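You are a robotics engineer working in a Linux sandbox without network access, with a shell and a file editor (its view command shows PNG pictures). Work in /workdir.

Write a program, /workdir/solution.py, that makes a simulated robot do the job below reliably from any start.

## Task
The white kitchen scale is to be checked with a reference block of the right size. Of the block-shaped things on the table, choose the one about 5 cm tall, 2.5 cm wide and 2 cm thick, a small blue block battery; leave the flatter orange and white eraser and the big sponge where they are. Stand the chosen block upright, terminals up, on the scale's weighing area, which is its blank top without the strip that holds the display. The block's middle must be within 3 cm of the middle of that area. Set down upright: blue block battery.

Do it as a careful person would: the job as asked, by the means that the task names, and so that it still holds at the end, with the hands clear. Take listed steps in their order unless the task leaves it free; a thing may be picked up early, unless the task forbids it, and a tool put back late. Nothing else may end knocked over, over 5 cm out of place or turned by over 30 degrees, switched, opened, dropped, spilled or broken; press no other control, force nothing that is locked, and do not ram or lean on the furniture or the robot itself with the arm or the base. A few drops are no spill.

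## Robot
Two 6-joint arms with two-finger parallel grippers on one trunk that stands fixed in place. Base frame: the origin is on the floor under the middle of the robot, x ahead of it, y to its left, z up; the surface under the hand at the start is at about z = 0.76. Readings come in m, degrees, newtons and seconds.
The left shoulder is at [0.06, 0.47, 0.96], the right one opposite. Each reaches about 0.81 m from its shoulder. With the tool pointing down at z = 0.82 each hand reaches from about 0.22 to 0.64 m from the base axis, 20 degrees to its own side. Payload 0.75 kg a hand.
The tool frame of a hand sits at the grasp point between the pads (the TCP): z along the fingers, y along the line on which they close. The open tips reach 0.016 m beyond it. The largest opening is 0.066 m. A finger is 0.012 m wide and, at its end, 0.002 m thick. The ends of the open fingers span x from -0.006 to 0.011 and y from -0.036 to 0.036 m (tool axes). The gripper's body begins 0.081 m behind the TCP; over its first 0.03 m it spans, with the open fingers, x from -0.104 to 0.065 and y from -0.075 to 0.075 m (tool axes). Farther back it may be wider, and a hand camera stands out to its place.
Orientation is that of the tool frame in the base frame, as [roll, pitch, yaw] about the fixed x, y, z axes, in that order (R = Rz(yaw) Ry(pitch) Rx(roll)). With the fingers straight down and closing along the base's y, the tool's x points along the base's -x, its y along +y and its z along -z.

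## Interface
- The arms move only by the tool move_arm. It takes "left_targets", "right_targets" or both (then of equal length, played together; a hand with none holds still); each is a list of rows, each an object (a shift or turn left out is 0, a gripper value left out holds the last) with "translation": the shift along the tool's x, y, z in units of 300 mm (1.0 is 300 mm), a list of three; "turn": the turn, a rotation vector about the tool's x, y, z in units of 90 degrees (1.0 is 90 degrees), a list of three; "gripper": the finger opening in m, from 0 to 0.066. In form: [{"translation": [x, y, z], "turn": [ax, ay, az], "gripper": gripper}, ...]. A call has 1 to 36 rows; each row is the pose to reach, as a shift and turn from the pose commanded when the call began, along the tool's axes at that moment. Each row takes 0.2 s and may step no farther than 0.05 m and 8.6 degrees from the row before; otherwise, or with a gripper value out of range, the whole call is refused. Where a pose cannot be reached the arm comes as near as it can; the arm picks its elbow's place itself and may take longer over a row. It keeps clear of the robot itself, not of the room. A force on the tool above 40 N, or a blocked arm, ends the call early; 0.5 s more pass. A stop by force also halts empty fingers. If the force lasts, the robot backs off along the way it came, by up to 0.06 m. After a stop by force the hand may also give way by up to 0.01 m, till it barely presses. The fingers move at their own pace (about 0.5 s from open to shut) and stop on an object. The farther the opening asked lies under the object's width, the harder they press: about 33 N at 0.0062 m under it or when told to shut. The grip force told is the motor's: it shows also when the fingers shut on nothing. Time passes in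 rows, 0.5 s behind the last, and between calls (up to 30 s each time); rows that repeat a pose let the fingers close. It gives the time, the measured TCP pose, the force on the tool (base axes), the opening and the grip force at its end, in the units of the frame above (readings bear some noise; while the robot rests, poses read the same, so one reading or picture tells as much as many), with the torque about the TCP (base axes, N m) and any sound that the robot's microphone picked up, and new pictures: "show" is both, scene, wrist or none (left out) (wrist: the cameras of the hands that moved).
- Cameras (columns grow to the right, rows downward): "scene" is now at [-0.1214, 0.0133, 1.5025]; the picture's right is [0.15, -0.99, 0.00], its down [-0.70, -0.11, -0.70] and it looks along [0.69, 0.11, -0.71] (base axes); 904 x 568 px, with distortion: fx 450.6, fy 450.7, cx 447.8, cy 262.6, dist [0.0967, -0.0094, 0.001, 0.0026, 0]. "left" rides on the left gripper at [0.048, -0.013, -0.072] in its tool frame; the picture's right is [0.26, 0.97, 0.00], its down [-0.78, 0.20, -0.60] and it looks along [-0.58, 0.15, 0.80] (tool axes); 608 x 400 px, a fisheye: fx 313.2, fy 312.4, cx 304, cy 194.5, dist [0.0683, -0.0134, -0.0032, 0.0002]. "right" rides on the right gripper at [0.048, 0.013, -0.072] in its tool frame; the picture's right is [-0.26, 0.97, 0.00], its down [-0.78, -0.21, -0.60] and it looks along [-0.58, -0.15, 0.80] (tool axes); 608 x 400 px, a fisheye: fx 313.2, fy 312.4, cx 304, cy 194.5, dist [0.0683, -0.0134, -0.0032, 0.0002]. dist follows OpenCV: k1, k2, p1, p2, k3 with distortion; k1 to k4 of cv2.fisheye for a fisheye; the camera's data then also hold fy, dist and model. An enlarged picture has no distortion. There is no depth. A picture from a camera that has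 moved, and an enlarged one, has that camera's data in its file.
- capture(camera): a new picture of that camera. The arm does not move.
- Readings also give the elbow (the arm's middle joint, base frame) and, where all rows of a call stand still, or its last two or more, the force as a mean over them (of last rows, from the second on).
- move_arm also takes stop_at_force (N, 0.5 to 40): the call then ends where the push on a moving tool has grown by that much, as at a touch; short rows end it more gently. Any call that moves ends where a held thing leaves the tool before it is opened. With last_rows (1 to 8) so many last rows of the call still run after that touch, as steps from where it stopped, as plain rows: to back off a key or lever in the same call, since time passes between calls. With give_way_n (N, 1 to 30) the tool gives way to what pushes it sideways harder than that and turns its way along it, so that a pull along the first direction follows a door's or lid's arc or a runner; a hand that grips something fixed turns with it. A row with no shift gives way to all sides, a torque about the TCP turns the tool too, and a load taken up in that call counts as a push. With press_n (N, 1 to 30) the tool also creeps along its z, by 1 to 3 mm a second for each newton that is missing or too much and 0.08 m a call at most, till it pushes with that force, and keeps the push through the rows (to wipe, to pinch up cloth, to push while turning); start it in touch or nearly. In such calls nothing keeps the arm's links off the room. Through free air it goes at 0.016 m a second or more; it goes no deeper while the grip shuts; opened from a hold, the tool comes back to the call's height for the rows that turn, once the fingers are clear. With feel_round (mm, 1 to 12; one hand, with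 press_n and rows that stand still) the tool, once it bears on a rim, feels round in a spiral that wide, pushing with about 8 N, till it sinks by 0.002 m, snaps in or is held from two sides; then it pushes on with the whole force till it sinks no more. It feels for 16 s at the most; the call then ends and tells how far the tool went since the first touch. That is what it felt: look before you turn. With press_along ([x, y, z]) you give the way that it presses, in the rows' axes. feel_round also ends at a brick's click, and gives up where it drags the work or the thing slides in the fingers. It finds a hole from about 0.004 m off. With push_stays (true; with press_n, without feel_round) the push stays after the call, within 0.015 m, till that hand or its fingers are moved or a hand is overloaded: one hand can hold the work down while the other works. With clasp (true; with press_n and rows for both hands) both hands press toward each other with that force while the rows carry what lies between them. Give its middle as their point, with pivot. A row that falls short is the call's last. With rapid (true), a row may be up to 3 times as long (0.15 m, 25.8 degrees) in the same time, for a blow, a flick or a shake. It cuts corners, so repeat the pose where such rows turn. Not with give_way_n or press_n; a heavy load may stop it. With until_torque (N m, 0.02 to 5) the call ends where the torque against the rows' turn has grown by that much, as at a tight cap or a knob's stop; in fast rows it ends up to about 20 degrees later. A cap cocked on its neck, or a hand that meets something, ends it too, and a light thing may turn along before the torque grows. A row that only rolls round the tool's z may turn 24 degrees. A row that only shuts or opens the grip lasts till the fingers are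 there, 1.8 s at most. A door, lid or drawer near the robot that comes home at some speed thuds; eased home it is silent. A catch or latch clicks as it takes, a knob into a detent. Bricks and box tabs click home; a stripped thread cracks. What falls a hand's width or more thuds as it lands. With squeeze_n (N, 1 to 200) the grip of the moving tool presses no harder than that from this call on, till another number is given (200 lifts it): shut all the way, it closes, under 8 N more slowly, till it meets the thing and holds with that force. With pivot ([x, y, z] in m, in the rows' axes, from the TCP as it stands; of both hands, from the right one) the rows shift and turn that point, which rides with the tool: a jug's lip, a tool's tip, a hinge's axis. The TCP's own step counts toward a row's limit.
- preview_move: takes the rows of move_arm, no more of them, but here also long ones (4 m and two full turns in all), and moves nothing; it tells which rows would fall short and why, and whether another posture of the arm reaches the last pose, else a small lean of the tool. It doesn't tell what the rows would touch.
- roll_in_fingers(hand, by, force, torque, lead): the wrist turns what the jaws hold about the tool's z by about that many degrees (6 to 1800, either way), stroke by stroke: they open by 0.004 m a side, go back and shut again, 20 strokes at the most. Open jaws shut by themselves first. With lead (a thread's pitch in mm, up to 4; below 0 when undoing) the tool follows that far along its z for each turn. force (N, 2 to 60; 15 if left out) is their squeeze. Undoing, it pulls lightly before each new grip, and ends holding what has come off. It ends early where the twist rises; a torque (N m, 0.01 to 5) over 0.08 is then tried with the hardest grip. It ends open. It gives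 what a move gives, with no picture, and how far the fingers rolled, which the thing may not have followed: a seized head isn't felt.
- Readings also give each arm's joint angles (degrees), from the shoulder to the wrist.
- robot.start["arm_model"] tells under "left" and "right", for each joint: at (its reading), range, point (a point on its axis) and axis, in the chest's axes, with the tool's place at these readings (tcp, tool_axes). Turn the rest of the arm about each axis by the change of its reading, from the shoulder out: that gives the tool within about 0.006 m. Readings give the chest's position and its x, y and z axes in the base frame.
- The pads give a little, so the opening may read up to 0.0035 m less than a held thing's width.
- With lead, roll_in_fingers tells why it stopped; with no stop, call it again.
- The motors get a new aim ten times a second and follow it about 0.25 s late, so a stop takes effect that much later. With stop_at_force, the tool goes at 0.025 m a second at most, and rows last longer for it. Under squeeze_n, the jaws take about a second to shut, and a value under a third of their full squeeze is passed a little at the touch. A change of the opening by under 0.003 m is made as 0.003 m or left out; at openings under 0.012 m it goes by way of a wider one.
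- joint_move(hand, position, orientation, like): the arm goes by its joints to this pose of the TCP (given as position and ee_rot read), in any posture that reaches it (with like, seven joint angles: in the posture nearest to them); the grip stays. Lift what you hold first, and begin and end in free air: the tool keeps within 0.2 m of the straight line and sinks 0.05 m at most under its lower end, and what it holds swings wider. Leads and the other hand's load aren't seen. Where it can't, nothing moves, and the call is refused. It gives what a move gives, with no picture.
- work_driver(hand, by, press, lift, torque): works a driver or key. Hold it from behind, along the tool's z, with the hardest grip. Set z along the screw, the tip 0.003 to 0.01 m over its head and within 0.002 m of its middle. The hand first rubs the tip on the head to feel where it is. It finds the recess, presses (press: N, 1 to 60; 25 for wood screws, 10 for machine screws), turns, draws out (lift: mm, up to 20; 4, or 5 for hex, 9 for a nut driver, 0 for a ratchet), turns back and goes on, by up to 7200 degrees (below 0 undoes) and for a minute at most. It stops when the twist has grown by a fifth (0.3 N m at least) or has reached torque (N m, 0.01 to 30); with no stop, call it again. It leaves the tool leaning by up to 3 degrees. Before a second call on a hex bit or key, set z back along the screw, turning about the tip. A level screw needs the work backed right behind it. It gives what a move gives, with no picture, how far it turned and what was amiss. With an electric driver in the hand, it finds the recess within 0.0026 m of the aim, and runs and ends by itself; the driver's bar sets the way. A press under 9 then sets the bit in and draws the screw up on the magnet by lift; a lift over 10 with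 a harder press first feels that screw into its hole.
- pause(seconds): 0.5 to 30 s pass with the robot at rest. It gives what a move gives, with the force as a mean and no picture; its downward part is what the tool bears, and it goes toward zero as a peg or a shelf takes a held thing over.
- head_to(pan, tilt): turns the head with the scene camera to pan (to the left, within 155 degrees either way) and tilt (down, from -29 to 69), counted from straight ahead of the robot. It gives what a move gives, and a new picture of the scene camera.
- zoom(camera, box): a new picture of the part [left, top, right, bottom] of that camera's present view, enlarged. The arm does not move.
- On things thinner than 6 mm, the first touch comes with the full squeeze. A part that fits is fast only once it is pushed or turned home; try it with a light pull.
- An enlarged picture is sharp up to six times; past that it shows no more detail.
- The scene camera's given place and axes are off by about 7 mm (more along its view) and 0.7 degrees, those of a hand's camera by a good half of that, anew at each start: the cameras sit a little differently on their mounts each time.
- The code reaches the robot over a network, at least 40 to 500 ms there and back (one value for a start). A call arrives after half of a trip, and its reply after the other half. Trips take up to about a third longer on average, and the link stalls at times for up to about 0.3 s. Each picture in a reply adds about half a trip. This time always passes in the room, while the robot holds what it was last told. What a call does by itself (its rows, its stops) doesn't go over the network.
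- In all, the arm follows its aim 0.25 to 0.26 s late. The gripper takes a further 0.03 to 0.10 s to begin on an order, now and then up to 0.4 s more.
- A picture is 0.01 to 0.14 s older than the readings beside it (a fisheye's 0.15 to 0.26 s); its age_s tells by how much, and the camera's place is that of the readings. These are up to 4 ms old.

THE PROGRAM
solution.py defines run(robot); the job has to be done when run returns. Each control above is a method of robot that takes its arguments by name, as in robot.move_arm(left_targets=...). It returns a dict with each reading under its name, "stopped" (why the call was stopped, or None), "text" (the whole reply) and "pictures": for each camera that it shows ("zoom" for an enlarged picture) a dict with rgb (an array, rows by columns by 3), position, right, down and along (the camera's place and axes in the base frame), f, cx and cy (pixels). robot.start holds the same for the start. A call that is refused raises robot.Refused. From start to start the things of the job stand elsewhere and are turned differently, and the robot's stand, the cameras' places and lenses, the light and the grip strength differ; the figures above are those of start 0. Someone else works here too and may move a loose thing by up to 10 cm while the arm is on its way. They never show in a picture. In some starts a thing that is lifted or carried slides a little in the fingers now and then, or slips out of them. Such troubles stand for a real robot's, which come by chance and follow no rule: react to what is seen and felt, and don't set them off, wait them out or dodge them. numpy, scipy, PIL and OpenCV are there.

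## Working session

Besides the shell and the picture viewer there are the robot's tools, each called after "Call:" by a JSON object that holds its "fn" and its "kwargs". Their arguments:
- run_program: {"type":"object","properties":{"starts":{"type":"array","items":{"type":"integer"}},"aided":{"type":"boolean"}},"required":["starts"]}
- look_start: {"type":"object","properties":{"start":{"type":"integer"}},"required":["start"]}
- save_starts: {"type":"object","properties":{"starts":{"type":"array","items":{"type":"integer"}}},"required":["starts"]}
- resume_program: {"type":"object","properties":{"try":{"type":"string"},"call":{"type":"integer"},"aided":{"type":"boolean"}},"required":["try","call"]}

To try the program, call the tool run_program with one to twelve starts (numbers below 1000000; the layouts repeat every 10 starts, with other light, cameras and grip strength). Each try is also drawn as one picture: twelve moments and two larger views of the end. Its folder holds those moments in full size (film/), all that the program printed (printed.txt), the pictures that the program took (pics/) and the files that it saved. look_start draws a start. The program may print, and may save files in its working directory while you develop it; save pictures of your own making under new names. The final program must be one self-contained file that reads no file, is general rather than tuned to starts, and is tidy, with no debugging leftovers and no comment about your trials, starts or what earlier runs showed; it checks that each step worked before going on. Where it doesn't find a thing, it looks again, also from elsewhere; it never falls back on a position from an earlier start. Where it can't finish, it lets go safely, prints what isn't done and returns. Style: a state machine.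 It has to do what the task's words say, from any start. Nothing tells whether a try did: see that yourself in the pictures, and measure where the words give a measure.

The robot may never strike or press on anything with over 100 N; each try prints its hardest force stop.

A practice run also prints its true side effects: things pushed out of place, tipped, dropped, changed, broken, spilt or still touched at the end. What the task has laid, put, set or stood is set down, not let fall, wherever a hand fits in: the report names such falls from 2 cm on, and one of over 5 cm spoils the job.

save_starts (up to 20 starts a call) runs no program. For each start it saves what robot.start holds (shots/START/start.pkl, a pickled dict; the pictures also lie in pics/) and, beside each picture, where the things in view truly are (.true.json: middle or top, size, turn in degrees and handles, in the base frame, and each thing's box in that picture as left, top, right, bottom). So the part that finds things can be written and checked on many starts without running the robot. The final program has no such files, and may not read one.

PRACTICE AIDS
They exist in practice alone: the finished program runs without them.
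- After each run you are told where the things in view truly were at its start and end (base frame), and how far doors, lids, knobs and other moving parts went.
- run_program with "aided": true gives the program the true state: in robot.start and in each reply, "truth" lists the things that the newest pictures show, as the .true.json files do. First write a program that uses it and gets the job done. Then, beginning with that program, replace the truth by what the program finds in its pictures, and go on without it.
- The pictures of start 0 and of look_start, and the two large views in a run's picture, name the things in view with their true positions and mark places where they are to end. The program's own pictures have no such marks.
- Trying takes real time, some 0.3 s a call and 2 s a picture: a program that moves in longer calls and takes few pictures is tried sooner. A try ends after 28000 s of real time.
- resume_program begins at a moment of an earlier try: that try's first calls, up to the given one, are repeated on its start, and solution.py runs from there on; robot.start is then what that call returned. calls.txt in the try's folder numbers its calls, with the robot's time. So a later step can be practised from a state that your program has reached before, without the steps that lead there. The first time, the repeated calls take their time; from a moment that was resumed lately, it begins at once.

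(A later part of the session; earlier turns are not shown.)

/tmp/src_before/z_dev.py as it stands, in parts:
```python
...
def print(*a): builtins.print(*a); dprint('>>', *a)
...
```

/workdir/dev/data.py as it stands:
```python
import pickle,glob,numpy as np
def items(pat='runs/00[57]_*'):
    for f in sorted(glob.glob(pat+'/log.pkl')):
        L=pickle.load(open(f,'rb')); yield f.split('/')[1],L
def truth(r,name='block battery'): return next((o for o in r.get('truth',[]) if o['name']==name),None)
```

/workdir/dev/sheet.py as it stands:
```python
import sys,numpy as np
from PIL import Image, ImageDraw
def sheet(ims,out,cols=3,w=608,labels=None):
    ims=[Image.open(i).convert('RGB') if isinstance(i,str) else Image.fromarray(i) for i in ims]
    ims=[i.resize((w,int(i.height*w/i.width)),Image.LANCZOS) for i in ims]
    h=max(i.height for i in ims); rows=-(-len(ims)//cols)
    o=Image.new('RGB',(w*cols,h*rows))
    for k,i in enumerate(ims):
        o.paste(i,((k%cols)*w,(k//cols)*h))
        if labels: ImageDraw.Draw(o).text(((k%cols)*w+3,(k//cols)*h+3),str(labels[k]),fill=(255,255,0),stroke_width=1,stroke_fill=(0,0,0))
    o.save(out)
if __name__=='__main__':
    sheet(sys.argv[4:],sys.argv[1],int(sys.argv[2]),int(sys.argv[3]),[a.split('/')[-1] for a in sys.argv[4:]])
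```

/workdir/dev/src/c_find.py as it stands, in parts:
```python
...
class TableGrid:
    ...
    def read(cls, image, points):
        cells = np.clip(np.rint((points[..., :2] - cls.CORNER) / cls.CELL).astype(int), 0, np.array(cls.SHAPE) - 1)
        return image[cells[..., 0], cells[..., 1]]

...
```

Call:
{"fn": "run_program", "kwargs": {"starts": [14,2,13,16,17], "aided": true}}

```text
start 14: the program ran to its end; ended at 144 s after 100 calls; force stops 0; side effects: block battery tipped; picture: runs/018_start14/film.png
truly, at the start (base frame, m): block battery middle [0.365, 0.121, 0.784], turned -11.0 degrees; kitchen scale pan top [0.488, -0.05, 0.778], turned -90.0 degrees; kitchen scale tare button middle [0.384, -0.105, 0.779], slid to -0.0 (shut 0.0, open 0.002); kitchen scale middle [0.47, -0.05, 0.769], turned -90.0 degrees; pencil eraser middle [0.42, 0.23, 0.766], turned -90.0 degrees; sponge middle [0.48, 0.35, 0.776]; light bulb card middle [0.64, -0.165, 0.762], turned -57.0 degrees; banana peel card middle [0.645, -0.025, 0.762], turned -59.0 degrees; cracked cup card middle [0.675, -0.095, 0.762], turned -89.0 degrees; bottle card middle [0.685, -0.235, 0.762], turned -119.0 degrees; apple core card middle [0.65, -0.3, 0.762], turned -82.0 degrees; teddy card middle [0.638, 0.261, 0.762], turned -92.0 degrees
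truly, at the end (base frame, m): block battery middle [0.344, 0.095, 0.769], turned -30.0 degrees; kitchen scale middle [0.47, -0.05, 0.769], turned -90.0 degrees; kitchen scale tare button middle [0.384, -0.105, 0.779], slid to -0.0 (shut 0.0, open 0.002); pencil eraser middle [0.42, 0.23, 0.766], turned -90.0 degrees; banana peel card middle [0.645, -0.025, 0.762], turned -59.0 degrees; sponge middle [0.48, 0.35, 0.776]; teddy card middle [0.638, 0.261, 0.762], turned -92.0 degrees; cracked cup card middle [0.675, -0.095, 0.762], turned -89.0 degrees; light bulb card middle [0.64, -0.165, 0.762], turned -57.0 degrees; battery card middle [0.639, 0.292, 0.762], turned -91.0 degrees; tomato card middle [0.672, 0.258, 0.762], turned -105.0 degrees; toothbrush card middle [0.735, -0.155, 0.762], turned -99.0 degrees; bottle card middle [0.685, -0.235, 0.762], turned -119.0 degrees; apple core card middle [0.65, -0.3, 0.762], turned -82.0 degrees; cigarette end card middle [0.775, 0.23, 0.762], turned -121.0 degrees
truly, parts that move: kitchen scale tare button slides from 0 (shut) to 2 (open) mm: -0 at the start, -0 to -0 on the way, -0 at the end
Setback in approach: the hand camera does not see the battery where it was
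Setback in withdraw: the way is out of the arm's reach
Setback in withdraw: the way is out of the arm's reach
Setback in withdraw: the way is out of the arm's reach
Setback in withdraw: the way is out of the arm's reach
Setback in withdraw: the way is out of the arm's reach
Setback in withdraw: the way is out of the arm's reach
Setback in withdraw: the way is out of the arm's reach
Setback in withdraw: the way is out of the arm's reach
Setback in withdraw: the way is out of the arm's reach
Setback in withdraw: the way is out of the arm's reach
Setback in withdraw: the way is out of the arm's reach
Setback in withdraw: the way is out of the arm's reach
Not done: the battery has not been stood on the scale's weighing area; withdraw: the way is out of the arm's reach
Setback in give_up: the way is out of the arm's reach

start 2: the program crashed; ended at 35 s after 23 calls; force stops 0; side effects: block battery is still touched; picture: runs/018_start2/film.png
truly, at the start (base frame, m): block battery middle [0.507, 0.115, 0.784], turned -164.0 degrees; kitchen scale pan top [0.438, -0.15, 0.778], turned -90.0 degrees; kitchen scale tare button middle [0.334, -0.205, 0.779], slid to -0.0 (shut 0.0, open 0.002); kitchen scale middle [0.42, -0.15, 0.769], turned -90.0 degrees; pencil eraser middle [0.37, 0.13, 0.766], turned -90.0 degrees; banana peel card middle [0.595, -0.125, 0.762], turned -59.0 degrees; sponge middle [0.43, 0.25, 0.776]; light bulb card middle [0.59, -0.265, 0.762], turned -57.0 degrees; cracked cup card middle [0.625, -0.195, 0.762], turned -89.0 degrees; bottle card middle [0.635, -0.335, 0.762], turned -119.0 degrees; teddy card middle [0.588, 0.161, 0.762], turned -92.0 degrees; toothbrush card middle [0.685, -0.255, 0.762], turned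 -99.0 degrees
truly, at the end (base frame, m): block battery middle [0.506, 0.117, 0.817], turned -165.0 degrees; kitchen scale pan top [0.438, -0.15, 0.778], turned -90.0 degrees; teddy card middle [0.588, 0.161, 0.762], turned -92.0 degrees; battery card middle [0.589, 0.192, 0.762], turned -91.0 degrees; tomato card middle [0.622, 0.158, 0.762], turned -105.0 degrees; pencil eraser middle [0.37, 0.13, 0.766], turned -90.0 degrees; sponge middle [0.43, 0.25, 0.776]; cigarette end card middle [0.725, 0.13, 0.762], turned -121.0 degrees; banana peel card middle [0.595, -0.125, 0.762], turned -59.0 degrees; green recycling bin middle [0.775, 0.197, 0.785], turned -139.0 degrees; kitchen scale middle [0.42, -0.15, 0.769], turned -90.0 degrees; kitchen scale tare button middle [0.334, -0.205, 0.779], slid to -0.0 (shut 0.0, open 0.002); red hazardous waste bin middle [0.823, 0.229, 0.785], turned -152.0 degrees; cracked cup card middle [0.625, -0.195, 0.762], turned -89.0 degrees; printed play mat middle [0.8, -0.05, 0.76], its own corners [[0.55, 0.35, 0.761], [0.55, -0.45, 0.762], [1.05, -0.45, 0.76], [1.05, 0.35, 0.76]], 100% lying open; apple core card middle [0.6, -0.4, 0.762], turned -82.0 degrees
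truly, parts that move: kitchen scale tare button slides from 0 (shut) to 2 (open) mm: -0 at the start, -0 to -0 on the way, -0 at the end
Traceback (most recent call last):
  File "solution.py", line 1399, in run
    prepare(job)
    ~~~~~~~^^^^^
  File "solution.py", line 1388, in prepare
    arm.follow(np.concatenate(legs))
               ~~~~~~~~~~~~~~^^^^^^
TypeError: dispatcher for __array_function__ did not return an iterable

start 13: the program crashed; ended at 35 s after 25 calls; force stops 1, the hardest at 40 N; side effects: block battery is still touched; picture: runs/018_start13/film.png
truly, at the start (base frame, m): block battery middle [0.37, 0.125, 0.784], turned 50.0 degrees; kitchen scale pan top [0.438, -0.05, 0.778], turned -90.0 degrees; pencil eraser middle [0.37, 0.23, 0.766], turned -90.0 degrees; sponge middle [0.43, 0.35, 0.776]; kitchen scale tare button middle [0.334, -0.105, 0.779], slid to -0.0 (shut 0.0, open 0.002); teddy card middle [0.588, 0.261, 0.762], turned -92.0 degrees; kitchen scale middle [0.42, -0.05, 0.769], turned -90.0 degrees; battery card middle [0.589, 0.292, 0.762], turned -91.0 degrees; tomato card middle [0.622, 0.258, 0.762], turned -105.0 degrees; banana peel card middle [0.595, -0.025, 0.762], turned -59.0 degrees; cigarette end card middle [0.725, 0.23, 0.762], turned -121.0 degrees
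truly, at the end (base frame, m): block battery middle [0.369, 0.124, 0.819], turned 51.0 degrees; kitchen scale pan top [0.438, -0.05, 0.778], turned -90.0 degrees; pencil eraser middle [0.37, 0.23, 0.766], turned -90.0 degrees; kitchen scale middle [0.42, -0.05, 0.769], turned -90.0 degrees; sponge middle [0.43, 0.35, 0.776]; kitchen scale tare button middle [0.334, -0.105, 0.779], slid to -0.0 (shut 0.0, open 0.002); teddy card middle [0.588, 0.261, 0.762], turned -92.0 degrees; battery card middle [0.589, 0.292, 0.762], turned -91.0 degrees; banana peel card middle [0.595, -0.025, 0.762], turned -59.0 degrees; tomato card middle [0.622, 0.258, 0.762], turned -105.0 degrees; cracked cup card middle [0.625, -0.095, 0.762], turned -89.0 degrees; cigarette end card middle [0.725, 0.23, 0.762], turned -121.0 degrees; light bulb card middle [0.59, -0.165, 0.762], turned -57.0 degrees; toothbrush card middle [0.685, -0.155, 0.762], turned -99.0 degrees; green recycling bin middle [0.775, 0.297, 0.785], turned -139.0 degrees; printed play mat middle [0.8, 0.05, 0.76], its own corners [[0.55, 0.45, 0.761], [0.55, -0.35, 0.762], [1.05, -0.35, 0.76], [1.05, 0.45, 0.76]], 100% lying open
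truly, parts that move: kitchen scale tare button slides from 0 (shut) to 2 (open) mm: -0 at the start, -0 to -0 on the way, -0 at the end
Traceback (most recent call last):
  File "solution.py", line 1399, in run
    prepare(job)
    ~~~~~~~^^^^^
  File "solution.py", line 1388, in prepare
    arm.follow(np.concatenate(legs))
    ~~~~~~~~~~^^^^^^^^^^^^^^^^^^^^^^
  File "solution.py", line 1341, in _f
    try: _follow(self, path, opening, free)
         ~~~~~~~^^^^^^^^^^^^^^^^^^^^^^^^^^^
  File "solution.py", line 677, in follow
    self.send(poses[1:] + poses[-1:], opening, preview=len(path) > 1)
    ~~~~~~~~~^^^^^^^^^^^^^^^^^^^^^^^^^^^^^^^^^^^^^^^^^^^^^^^^^^^^^^^^
  File "solution.py", line 700, in send
    raise Setback(reply["stopped"] or f"the {self.side} hand fell short of its aim")
<run_path>.Setback: stopped in row 4 (right hand): the force on the tool passed its limit at 40 N (the readings are from after the stop); the commanded pose is now the measured one

start 16: the program ran to its end; ended at 120 s after 87 calls; force stops 0; side effects: none; picture: runs/018_start16/film.png
truly, at the start (base frame, m): block battery middle [0.46, 0.092, 0.784], turned 137.0 degrees; kitchen scale pan top [0.438, -0.15, 0.778], turned -90.0 degrees; kitchen scale tare button middle [0.334, -0.205, 0.779], slid to -0.0 (shut 0.0, open 0.002); kitchen scale middle [0.42, -0.15, 0.769], turned -90.0 degrees; pencil eraser middle [0.37, 0.13, 0.766], turned -90.0 degrees; sponge middle [0.43, 0.25, 0.776]; light bulb card middle [0.59, -0.265, 0.762], turned -57.0 degrees; banana peel card middle [0.595, -0.125, 0.762], turned -59.0 degrees; teddy card middle [0.588, 0.161, 0.762], turned -92.0 degrees; cracked cup card middle [0.625, -0.195, 0.762], turned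 -89.0 degrees; battery card middle [0.589, 0.192, 0.762], turned -91.0 degrees; tomato card middle [0.622, 0.158, 0.762], turned -105.0 degrees; bottle card middle [0.635, -0.335, 0.762], turned -119.0 degrees; apple core card middle [0.6, -0.4, 0.762], turned -82.0 degrees; toothbrush card middle [0.685, -0.255, 0.762], turned -99.0 degrees; cigarette end card middle [0.725, 0.13, 0.762], turned -121.0 degrees
truly, at the end (base frame, m): block battery middle [0.442, -0.146, 0.802], turned -140.0 degrees; kitchen scale pan top [0.443, -0.15, 0.778], turned -91.0 degrees; sponge middle [0.43, 0.25, 0.776]; kitchen scale tare button middle [0.339, -0.204, 0.779], slid to -0.0 (shut 0.0, open 0.002); kitchen scale middle [0.425, -0.15, 0.769], turned -91.0 degrees; apple core card middle [0.6, -0.4, 0.762], turned -82.0 degrees; pencil eraser middle [0.37, 0.13, 0.766], turned -90.0 degrees; light bulb card middle [0.59, -0.265, 0.762], turned -57.0 degrees; bottle card middle [0.635, -0.335, 0.762], turned -119.0 degrees; battery card middle [0.589, 0.192, 0.762], turned -91.0 degrees
truly, parts that move: kitchen scale tare button slides from 0 (shut) to 2 (open) mm: -0 at the start, -0 to -0 on the way, -0 at the end
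Setback in approach: the battery seems to have been moved
Done: the battery stands on the scale, 4 mm from the middle of the weighing area.

start 17: the program ran to its end; ended at 133 s after 88 calls; force stops 0; side effects: none; picture: runs/018_start17/film.png
truly, at the start (base frame, m): block battery middle [0.506, 0.204, 0.784], turned -19.0 degrees; kitchen scale pan top [0.438, -0.1, 0.778], turned -90.0 degrees; sponge middle [0.43, 0.3, 0.776]; kitchen scale tare button middle [0.334, -0.155, 0.779], slid to -0.0 (shut 0.0, open 0.002); kitchen scale middle [0.42, -0.1, 0.769], turned -90.0 degrees; pencil eraser middle [0.37, 0.18, 0.766], turned -90.0 degrees; battery card middle [0.589, 0.242, 0.762], turned -91.0 degrees; teddy card middle [0.588, 0.211, 0.762], turned -92.0 degrees; tomato card middle [0.622, 0.208, 0.762], turned -105.0 degrees; banana peel card middle [0.595, -0.075, 0.762], turned -59.0 degrees; light bulb card middle [0.59, -0.215, 0.762], turned -57.0 degrees; cracked cup card middle [0.625, -0.145, 0.762], turned -89.0 degrees; cigarette end card middle [0.725, 0.18, 0.762], turned -121.0 degrees; green recycling bin middle [0.775, 0.247, 0.785], turned -139.0 degrees; bottle card middle [0.635, -0.285, 0.762], turned -119.0 degrees; apple core card middle [0.6, -0.35, 0.762], turned -82.0 degrees
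truly, at the end (base frame, m): block battery middle [0.445, -0.1, 0.802], turned 50.0 degrees; kitchen scale pan top [0.438, -0.1, 0.778], turned -90.0 degrees; sponge middle [0.43, 0.3, 0.776]; pencil eraser middle [0.37, 0.18, 0.766], turned -90.0 degrees; kitchen scale tare button middle [0.334, -0.155, 0.779], slid to -0.0 (shut 0.0, open 0.002); apple core card middle [0.6, -0.35, 0.762], turned -82.0 degrees; battery card middle [0.589, 0.242, 0.762], turned -91.0 degrees; kitchen scale middle [0.42, -0.1, 0.769], turned -90.0 degrees; teddy card middle [0.588, 0.211, 0.762], turned -92.0 degrees; light bulb card middle [0.59, -0.215, 0.762], turned -57.0 degrees; bottle card middle [0.635, -0.285, 0.762], turned -119.0 degrees; fish bone card middle [0.671, -0.477, 0.763], turned -83.0 degrees
truly, parts that move: kitchen scale tare button slides from 0 (shut) to 2 (open) mm: -0 at the start, -0 to -0 on the way, -0 at the end
Done: the battery stands on the scale, 7 mm from the middle of the weighing area.
```

```bash
cd /workdir && V=g python3 dev/sum.py 018 14 16 17 | grep -v "withdraw:" | cut -c1-200; grep -B9 -A3 -m1 "Setback in withdraw" runs/018_start14/out.txt | cut -c1-200; python3 - <<'EOF'
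exec(open('/workdir/dev/lib.py').read())
L=pickle.load(open('runs/018_start16/log.pkl','rb')); last=None
for k,(m,t,kw,r) in enumerate(L):
    s=truth(r,'kitchen scale pan')
    if s and s['top']!=last: last=s['top']; print(k,t,m,last)
L=pickle.load(open('runs/018_start13/log.pkl','rb')); r=L[-1][3]; print(r['right_joint angles'],r['right_position'],r['right_force'], L[-2][3]['right_joint angles'],L[-2][3]['right_force'])
EOF
```

```text
== 018_start14
  judge 4.6 [372, 129, 783] x-12 z[-0.0, -0.0, 1.0] T[0.365, 0.121, 0.784] y-11.0 t0
  grip right [60, 71, 40, 16, 42, -28] tilt 30 cam-low w 26 at [0. 0. 3.] 0.0254 [0.363, 0.121, 0.784] y-8.0 t0
   STAGED [487, 63, 796] x3 z[0.02, -0.51, 0.86]
   guesses edge773 [86, 247, 83, 253] | flat768 [275, 92, 277, 91] | flat785~123 [202, 364, 177, 399] | edge780~72 [347, 239, 405, 194] | edge780~71 [409
  judge 49.3 [483, 75, 773] x-25 z[0.1, -1.0, -0.0] T[0.481, 0.064, 0.769] y4.0 t90
   guesses edge773 [518, 660, 526, 684] | flat768 [527, 269, 536, 315] | flat785~123 [569, 665, 471, 736] | edge780~108 [594, 482, 627, 508] | edge780~71
  judge 60.1 [487, 75, 768] x5 z[0.08, -1.0, -0.0] T[0.481, 0.064, 0.769] y4.0 t90
   guesses edge773 [1152, 1276, 1143, 1323] | flat768 [921, 565, 852, 624] | flat785~123 [953, 1251, 877, 1207] | edge780~108 [1120, 944, 1188, 974] | ed
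  grip left [-42, 68, 41, -5, 66, 46] tilt 7 cam-low w 26 at [ 0.  13.9  1.2] 0.0254 [0.484, 0.063, 0.769] y4.0 t90
   [-44, 49, 74, -10, 55, 82] touch want 783 got 785 9 steps Fz [4, 7, 8, 12, 4] T[0.396, 0.105, 0.77] y-30.0 t88
  judge 134.3 [404, 116, 768] x-30 z[-0.5, -0.86, 0.0] T[0.396, 0.106, 0.769] y-30.0 t90
   >> Setback in approach: the hand camera does not see the battery where it was
   >> Setback in give_up: the way is out of the arm's reach
   surv judg plan cali plan appr line grip surv judg plan appr judg plan cali plan appr line grip carr carr carr carr set_ with surv judg plan appr reco with reco with reco with reco with reco with re
== 018_start16
  judge 4.4 [455, 92, 783] x137 z[0.0, 0.0, 1.0] T[0.46, 0.092, 0.784] y137.0 t0
  grip right [56, 74, 37, -9, 35, 12] tilt 37 cam-low w 26 at [0. 0. 3.] 0.0253 [0.458, 0.094, 0.784] y138.0 t1
   STAGED [456, -45, 796] x127 z[0.16, -0.62, 0.77]
  judge 49.9 [406, -22, 768] x143 z[-0.6, -0.8, 0.0] T[0.409, -0.022, 0.769] y143.0 t90
   >> Setback in approach: the battery seems to have been moved
  judge 67.5 [470, -1, 768] x143 z[-0.61, -0.8, 0.0] T[0.473, -0.002, 0.769] y143.0 t90
  grip right [47, 61, 60, 5, 30, 168] tilt 30 mount-low w 26 at [  0.  -12.1  10. ] 0.0253 [0.475, -0.003, 0.769] y143.0 t90
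   [59, 65, 56, -54, 90, 124] touch want 811 got 812 8 steps Fz [6, 7, 9, 10, 6] T[0.442, -0.146, 0.802] y-140.0 t1
   >> Done: the battery stands on the scale, 4 mm from the middle of the weighing area.
  judge 117.6 [438, -148, 801] x-140 z[0.0, 0.0, 1.0] T[0.442, -0.146, 0.802] y-140.0 t0
   surv judg plan cali plan appr line grip surv judg plan appr reco with surv judg plan appr line grip carr carr set_ with surv judg
== 018_start17
   guesses up783 [325, 362, 445, 141] | flat768 [349, 484, 361, 463]
  judge 4.5 [520, 215, 783] x-21 z[0.0, 0.0, 1.0] T[0.506, 0.204, 0.784] y-19.0 t0
   guesses up783 [645, 500, 791, 204] | flat768 [1450, 1529, 1414, 1508]
  grip left [-17, 61, 62, -41, 70, 115] tilt 38 cam-low w 26 at [0. 0. 3.] 0.0254 [0.502, 0.206, 0.784] y-22.0 t0
   STAGED [423, 14, 796] x-19 z[-0.35, -0.38, 0.85]
   guesses flat768 [255, 59, 253, 59] | edge773 [76, 216, 66, 231]
  judge 51.0 [430, 37, 768] x-179 z[-0.02, 1.0, 0.01] T[0.418, 0.025, 0.769] y1.0 t90
   guesses flat768 [517, 464, 415, 523] | edge773 [743, 833, 684, 889]
  judge 60.8 [430, 37, 768] x-179 z[0.02, -1.0, -0.01] T[0.418, 0.025, 0.769] y1.0 t90
   guesses flat768 [845, 504, 630, 720] | edge773 [1060, 1109, 975, 1222]
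  grip right [46, 61, 64, 47, 36, -78] tilt 38 cam-low w 26 at [  0.  -11.1  11.5] 0.0254 [0.42, 0.026, 0.769] y1.0 t90
   [62, 64, 52, -51, 83, -61] touch want 809 got 800 13 steps Fz [6, 9, 8, 10, 4] T[0.444, -0.099, 0.803] y50.0 t4
   >> Done: the battery stands on the scale, 7 mm from the middle of the weighing area.
  judge 130.3 [456, -92, 801] x49 z[0.0, -0.0, 1.0] T[0.445, -0.1, 0.802] y50.0 t0
   surv judg plan cali plan appr line grip surv judg plan appr judg plan cali plan appr line grip carr carr set_ with surv judg
     move n=29 z=824.9 e=[-2.9  0.6 -3.1] dq=[-0.2 -0.9  2.2 -0.6 -1.3 -0.7]
     fit bat d=[0. 0. 0.] [0. 0. 0.] seen 1.00 m 0.00 -> [404, 116, 768] x150 z[-0.5, -0.86, 0.0] T[0.344, 0.095, 0.769] y-30.0 t90
     guesses flat768 [767, 721, 857, 609]
[approach] t=144.2 cpu=0.4 left q=[-67, 75, 29, 37, 102, -126] gap=0.066 bat=[404, 116, 768] x-30 z[-0.5, -0.86, 0.0] T[0.344, 0.095, 0.769] y-30.0 t90
   tilt 45 cam-low w 26 at [ 0.   9.9 12.9] err [ 0.8 -0.5  0.1 -0.9  0.6  0.1] [-0.   7.6 -0. ]
>> Setback in approach: the hand camera does not see the battery where it was
[recover] t=144.2 cpu=0.0 left q=[-67, 75, 29, 37, 102, -126] gap=0.066 bat=[404, 116, 768] x-30 z[-0.5, -0.86, 0.0] T[0.344, 0.095, 0.769] y-30.0 t90
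     move n=6 z=824.9 e=[ 21.6  27.7 -46.8] dq=[  2.9 -10.2  29.6  -3.5 -17.2 -10. ]
[withdraw] t=144.2 cpu=0.0 left q=[-67, 75, 29, 37, 102, -126] gap=0.066 bat=[404, 116, 768] x-30 z[-0.5, -0.86, 0.0] T[0.344, 0.095, 0.769] y-30.0 t90
>> Setback in withdraw: the way is out of the arm's reach
[recover] t=144.2 cpu=0.0 left q=[-67, 75, 29, 37, 102, -126] gap=0.066 bat=[404, 116, 768] x-30 z[-0.5, -0.86, 0.0] T[0.344, 0.095, 0.769] y-30.0 t90
     move n=6 z=824.9 e=[ 21.6  27.7 -46.8] dq=[  2.9 -10.2  29.6  -3.5 -17.2 -10. ]
[withdraw] t=144.2 cpu=0.0 left q=[-67, 75, 29, 37, 102, -126] gap=0.066 bat=[404, 116, 768] x-30 z[-0.5, -0.86, 0.0] T[0.344, 0.095, 0.769] y-30.0 t90
0  start [0.438, -0.15, 0.778]
21 stage move_arm [0.438, -0.15, 0.78]
22 stage move_arm [0.443, -0.149, 0.78]
23 stage move_arm [0.443, -0.15, 0.778]
[65.8, 62.4, 0.0, 38.9, -12.5, 49.5, 15.6] [0.3703, 0.1422, 0.8162] [-9.7, -24.1, -0.8] [66.1, 62.7, 0.0, 38.1, -14.1, 50.0, 17.3] [0.5, 0.8, -8.9]
```

```bash
cd /workdir; ls; ls dev dev/src; wc -l dev/src/*; cat dev/src/d_arm.py
```

```text
__pycache__
dev
pics
runs
shots
solution.py
start0
dev:
a.png
an1.py
an3.py
an4.py
b.png
build.sh
data.py
ed.py
exp1.py
exp2.py
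exp3.py
exp4.py
exp5.py
head.py
kin.py
lib.py
sheet.py
sheet0.png
sheet12.png
sheet16.png
sheet4.png
sheet8.png
showfits.py
src
src_v1
sum.py
t1.py
t10.py
t11.py
t12.py
t13.py
t14.py
t15.py
t16.py
t17.py
t18.py
t19.py
t2.py
t20.py
t21.py
t22.py
t23.py
t24.py
t25.py
t26.py
t27.py
t3.py
t4.py
t5.py
t6.py
t7.py
t8.py
t9.py
v1.py
v2.py
v3.py
x.py
x1.py
x_drop.py
x_short.py

dev/src:
a_base.py
b_vision.py
c_find.py
d_arm.py
e_plan.py
f_job.py
z_dev.py
   90 dev/src/a_base.py
  152 dev/src/b_vision.py
  232 dev/src/c_find.py
  254 dev/src/d_arm.py
  197 dev/src/e_plan.py
  364 dev/src/f_job.py
   84 dev/src/z_dev.py
 1373 total


# ---------------------------------------------------------------- arms

class Link:
    """The robot, with its latest readings."""

    def __init__(self, robot):
        self.robot = robot
        self.readings = robot.start

    def call(self, control, **arguments):
        reply = getattr(self.robot, control)(**arguments)
        if "left_position" in reply:
            self.readings = reply
        return reply


class Setback(Exception):
    """A step did not work out."""


class Arm:
    """One arm. Its six angles are waist, shoulder, elbow, forearm roll, wrist pitch and tool roll.

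    The readings are off by small angles in each joint, which are learnt from sightings of the hand camera.
    Poses are true ones, as far as known; angles are as the motors read them.
    """
    JOINTS = [0, 1, 3, 4, 5, 6]
    # Command minus reading while a joint falls or rises, and how far that may vary; the shoulder's is per metre of reach.
    USUAL_LAG = np.radians([[-0.1, -5.2, -0.87, -0.2, -0.3, -0.2], [0.1, -0.7, 0.0, 0.2, 0.3, 0.1]])
    LAG_RANGE = np.radians([0.3, 1.6, 0.5, 0.4, 0.4, 0.4])
    # How far the six joint offsets and the shift of the whole arm may be off at first, and change between postures.
    FIRST_DOUBT = np.r_[np.radians([1.2, 1, 1, 3, 2.5, 3]), 0.008, 0.008, 0.002]
    DRIFT = np.r_[np.radians([0.2, 0.3, 0.3, 0.7, 0.5, 0.7]), 0.001, 0.001, 0.001]

    def __init__(self, link, side):
        self.link, self.side = link, side
        start = link.robot.start
        model = start["arm_model"][side]
        points = np.array([*model["point"], model["tcp"]]) + start["chest position"]
        self.shoulder = points[1]
        self.upper, self.fore, self.hand = (norm(points[b] - points[a]) for a, b in ((1, 3), (3, 5), (5, 7)))
        mirror = np.sign(model["axis"][0][2])
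        self.sign = np.array([mirror, 1, 1, mirror, 1, mirror])
        lean, slope = (np.arccos(unit(points[b] - points[a])[2]) for a, b in ((1, 3), (3, 5)))
        self.zero = np.r_[0, np.radians(model["at"])[[1, 3]] - [lean, slope - lean], 0, 0, 0]
        self.limits = np.sort((np.radians(model["range"])[self.JOINTS].T - self.zero) * self.sign, axis=0)
        self.error = np.zeros(9)
        self.covariance = np.diag(self.FIRST_DOUBT ** 2)
        self.calibrated = False
        self.lag = self.USUAL_LAG.copy()
        self.aim = None  # the pose last commanded
        self.aim_known = False
        self.home = Pose(self.shoulder + [0.26, 0.05 * mirror, 0.07], turn_about(2, 0.2 * mirror) @ FLIPS[2])
        self.parked = False

    # Kinematics

    def forward(self, angles):
        waist, shoulder, elbow, roll, pitch, twist = np.moveaxis(angles, -1, 0)
        upper = turn_about(2, waist) @ turn_about(1, shoulder)
        fore = upper @ turn_about(1, elbow)
        tool = fore @ turn_about(2, roll) @ turn_about(1, pitch) @ turn_about(2, twist)
        return Pose(self.shoulder + self.upper * upper[..., 2] + self.fore * fore[..., 2] + self.hand * tool[..., 2], tool)

    def reach_for(self, point, tip):
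        """Waist, shoulder and elbow angles that bring a tip, given from the elbow in the forearm's axes, to the point."""
        x, y, z = np.moveaxis(point - self.shoulder, -1, 0)
        radius = np.sqrt(np.maximum(x * x + y * y - tip[..., 1] ** 2, 1e-6))
        length = np.hypot(tip[..., 0], tip[..., 2])
        bend = np.arccos(np.clip((radius ** 2 + z * z - self.upper ** 2 - length ** 2) / (2 * self.upper * length), -1, 1))
        shoulder = np.arctan2(radius, z) - np.arctan2(length * np.sin(bend), self.upper + length * np.cos(bend))
        return np.stack([np.arctan2(y, x) - np.arctan2(tip[..., 1], radius), shoulder,
                         bend - np.arctan2(tip[..., 0], tip[..., 2])], -1)

    def posture(self, pose):
        """The angles that give the pose, with the wrist pitched downward."""
        arm = self.reach_for(pose.at - self.error[6:] - self.hand * pose.axes[..., 2], self.fore * UP)
        m = np.swapaxes(turn_about(2, arm[..., 0]) @ turn_about(1, arm[..., 1] + arm[..., 2]), -1, -2) @ pose.axes
        wrist = np.stack([np.arctan2(m[..., 1, 2], m[..., 0, 2]), np.arccos(np.clip(m[..., 2, 2], -1, 1)),
                          np.arctan2(m[..., 2, 1], -m[..., 2, 0])], -1)
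        return np.concatenate([arm, wrist], -1) - self.error[:6]

    def pose_at(self, angles, error=None):
        error = self.error if error is None else error
        return self.forward(angles + error[:6]).shifted(error[6:])

    def leeway(self, angles):
        """For each joint, the angle left to its nearer limit; the elbow must also stay a little bent."""
        left = np.minimum(angles - self.limits[0], self.limits[1] - angles)
        left[..., 2] = np.minimum(left[..., 2], angles[..., 2] + self.error[2] - np.radians(6))
        return left

    # Readings

    @property
    def angles(self):
        return (np.radians(self.link.readings[self.side + "_joint angles"])[self.JOINTS] - self.zero) * self.sign

    @property
    def read_pose(self):
        readings = self.link.readings
        return Pose(np.array(readings[self.side + "_position"]),
                    Rotation.from_euler("xyz", readings[self.side + "_ee_rot"], degrees=True).as_matrix())

    @property
    def correction(self):
        return self.pose_at(self.angles) @ self.forward(self.angles).inverse()

    @property
    def pose(self):
        return self.correction @ self.read_pose

    @property
    def gap(self):
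        return self.link.readings[self.side + "_finger_gap"]

    def look(self):
        return View(self.link.call("capture", camera=self.side)["pictures"][self.side], self.correction)

    # Calibration

    def sensitivity(self, seen):
        """How a pose seen by the hand camera changes with each of the arm's errors."""
        relative = self.pose_at(self.angles).inverse() @ seen
        return np.array([seen.step_to(self.pose_at(self.angles, self.error + nudge) @ relative)
                         for nudge in 1e-5 * np.eye(9)]).T / 1e-5

    def doubt(self, seen, own):
        """The spread of a pose in the hand camera's picture, given the spread of the thing's own pose."""
        slope = self.sensitivity(seen)
        return np.linalg.cholesky(slope @ self.covariance @ slope.T + own @ own.T)

    def learn(self, fit, known, own):
        """Corrects the arm's errors by a sighting of a thing whose pose is known to within its own spread."""
        noise = own @ own.T + np.linalg.inv(fit.information + np.eye(6))
        slope = self.sensitivity(fit.pose)
        gain = self.covariance @ slope.T @ np.linalg.inv(slope @ self.covariance @ slope.T + noise)
        self.error = self.error + gain @ fit.pose.step_to(known)
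        self.covariance = self.covariance - gain @ slope @ self.covariance + np.diag(self.DRIFT ** 2)

    # Motion

    def park(self):
        """Goes by the joints to the side of the table, out of the scene camera's view."""
        if not self.parked:
            like = np.insert(np.degrees(self.posture(self.home) * self.sign + self.zero), 2, 0)
            reply = self.link.call("joint_move", hand=self.side, position=self.home.at.tolist(), like=like.tolist(),
                                   orientation=Rotation.from_matrix(self.home.axes).as_euler("xyz", degrees=True).tolist())
            self.parked = self.aim_known = not reply["stopped"]
            self.aim = self.home if self.parked else self.sagged_from()

    def lag_scale(self, angles):
        reach = self.upper * np.sin(angles[1]) + self.fore * np.sin(angles[1] + angles[2])
        return np.array([1, max(reach, 0.2), 1, 1, 1, 1])

    def sagged_from(self):
        """The command that goes with the readings once the arm has sagged to rest."""
        return self.forward(self.angles + self.lag[1] * self.lag_scale(self.angles) * [0, 1, 0, 0, 0, 0])

    def commanded(self):
        return self.posture(self.aim.shifted(self.error[6:])) + self.error[:6]

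    def line(self, start, goal, pace=0.012):
        """Angles along the straight way from one pose to another."""
        step = start.step_to(goal)
        count = int(max(norm(step[:3]) / pace, norm(step[3:]) / np.radians(4))) + 1
        return self.posture(start.moved(np.linspace(0, 1, count + 1)[1:, None] * step))

    def sweep(self, start, goal, pace):
        """Angles along a turn of all joints together, easing in and out, with the tool's height changing in step."""
        ends = self.pose_at(np.array([start, goal])).at
        count = int(max(norm(ends[1] - ends[0]) / pace, np.abs(goal - start).max() / np.radians(5))) + 2
        even = np.linspace(0, 1, count + 1)
        shares = even - 0.1 * np.sin(2 * np.pi * even)
        path = start + shares[:, None] * (goal - start) + self.error[:6]
        points = self.forward(path).at
        points[:, 2] = points[0, 2] + shares * (points[-1, 2] - points[0, 2])
        hand = (turn_about(2, path[:, 3]) @ turn_about(1, path[:, 4]))[..., 2]
        path[:, :3] = self.reach_for(points, self.fore * UP + self.hand * hand)
        return path[1:] - self.error[:6]

    def follow(self, path, opening=None, free=True):
        """Drives along the angles, leading each joint by its lag. In free air the lags are updated from the outcome."""
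        last = self.angles
        if self.leeway(path).min() < -np.radians(1) or np.abs(np.diff(np.r_[[last], path], axis=0)).max() > np.radians(40):
            raise Setback("the way is out of the arm's reach")
        self.parked = False
        lead = self.commanded() - last
        travelled = np.zeros(6)
        poses = [self.aim]
        for angles in path:
            change = np.where(np.abs(angles - last) > np.radians(0.08), angles - last, 0)
            lead = np.where(change == 0, lead, np.where(change > 0, self.lag[1], self.lag[0]) * self.lag_scale(angles))
            travelled = np.where(change * travelled < 0, change, travelled + change)
            last = last + change
            command = np.clip(last + lead, *self.limits)
            origin = poses[-1]
            step = origin.step_to(self.forward(command))
            count = int(max(norm(step[:3]) / 0.045, norm(step[3:]) / np.radians(8))) + 1
            poses += [origin.moved(share * step) for share in np.linspace(0, 1, count + 1)[1:]]
        self.send(poses[1:] + poses[-1:], opening, preview=len(path) > 1)
        if not self.aim_known:
            self.aim, self.aim_known = self.forward(self.angles + lead), True
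        elif free:
            seen = (command - self.angles) / self.lag_scale(command)
            moved = np.array([travelled < -np.radians(0.3), travelled > np.radians(0.3)])
            self.lag = np.clip(self.lag + moved * (seen - self.lag) * [0.3, 0.5, 0.4, 0.3, 0.3, 0.3],
                               self.USUAL_LAG - self.LAG_RANGE, self.USUAL_LAG + self.LAG_RANGE)

    def send(self, poses, opening=None, preview=False):
        grip = {} if opening is None else {"gripper": float(opening)}
        for first in range(0, len(poses), 36):
            part = poses[first:first + 36]
            rows = {self.side + "_targets": [
                {"translation": (row.at / 0.3).tolist(), "turn": (as_vector(row.axes) / (np.pi / 2)).tolist(), **grip}
                for row in (self.aim.inverse() @ pose for pose in part)]}
            if preview:
                verdict = self.link.call("preview_move", **rows)["text"]
                if "fall short" in verdict:
                    raise Setback(verdict)
            reply = self.link.call("move_arm", **rows)
            if reply["stopped"] or "out of reach" in reply["text"]:
                self.aim, self.aim_known = self.sagged_from(), False
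                raise Setback(reply["stopped"] or f"the {self.side} hand fell short of its aim")
            self.aim = part[-1]

    def glide(self, goal, opening=None, free=True):
        self.follow(self.line(self.pose, goal), opening, free)

    def touch_down(self, tool):
        """Lowers the hand through the pose until it meets a surface.

        Only the shoulder turns, so that the friction stays the same and a hand that stops following has touched.
        """
        lever = np.array([0, 1 / norm((tool.at - self.shoulder)[:2]), 0, 0, 0, 0])
        self.glide(self.pose_at(self.posture(tool) - 0.014 * lever))
        command = self.commanded()
        slack = (self.angles + self.lag[1] * self.lag_scale(self.angles) - command)[1] / lever[1]
        command += max(slack - 0.004, 0) * lever
        pressed = -0.012
        while pressed < 0.007:
            before = self.pose.at[2]
            if before < tool.at[2] - 0.03:
                raise Setback("no surface was met")
            command += 0.003 * lever
            self.send([self.forward(command)])
            sunk = before - self.pose.at[2]
            pressed = 0 if sunk > 0.0018 else pressed + 0.003 - max(sunk, 0)
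        self.send([self.forward(command - 0.01 * lever)])

    def set_fingers(self, opening):
        self.send([self.aim] * 2, opening)
```

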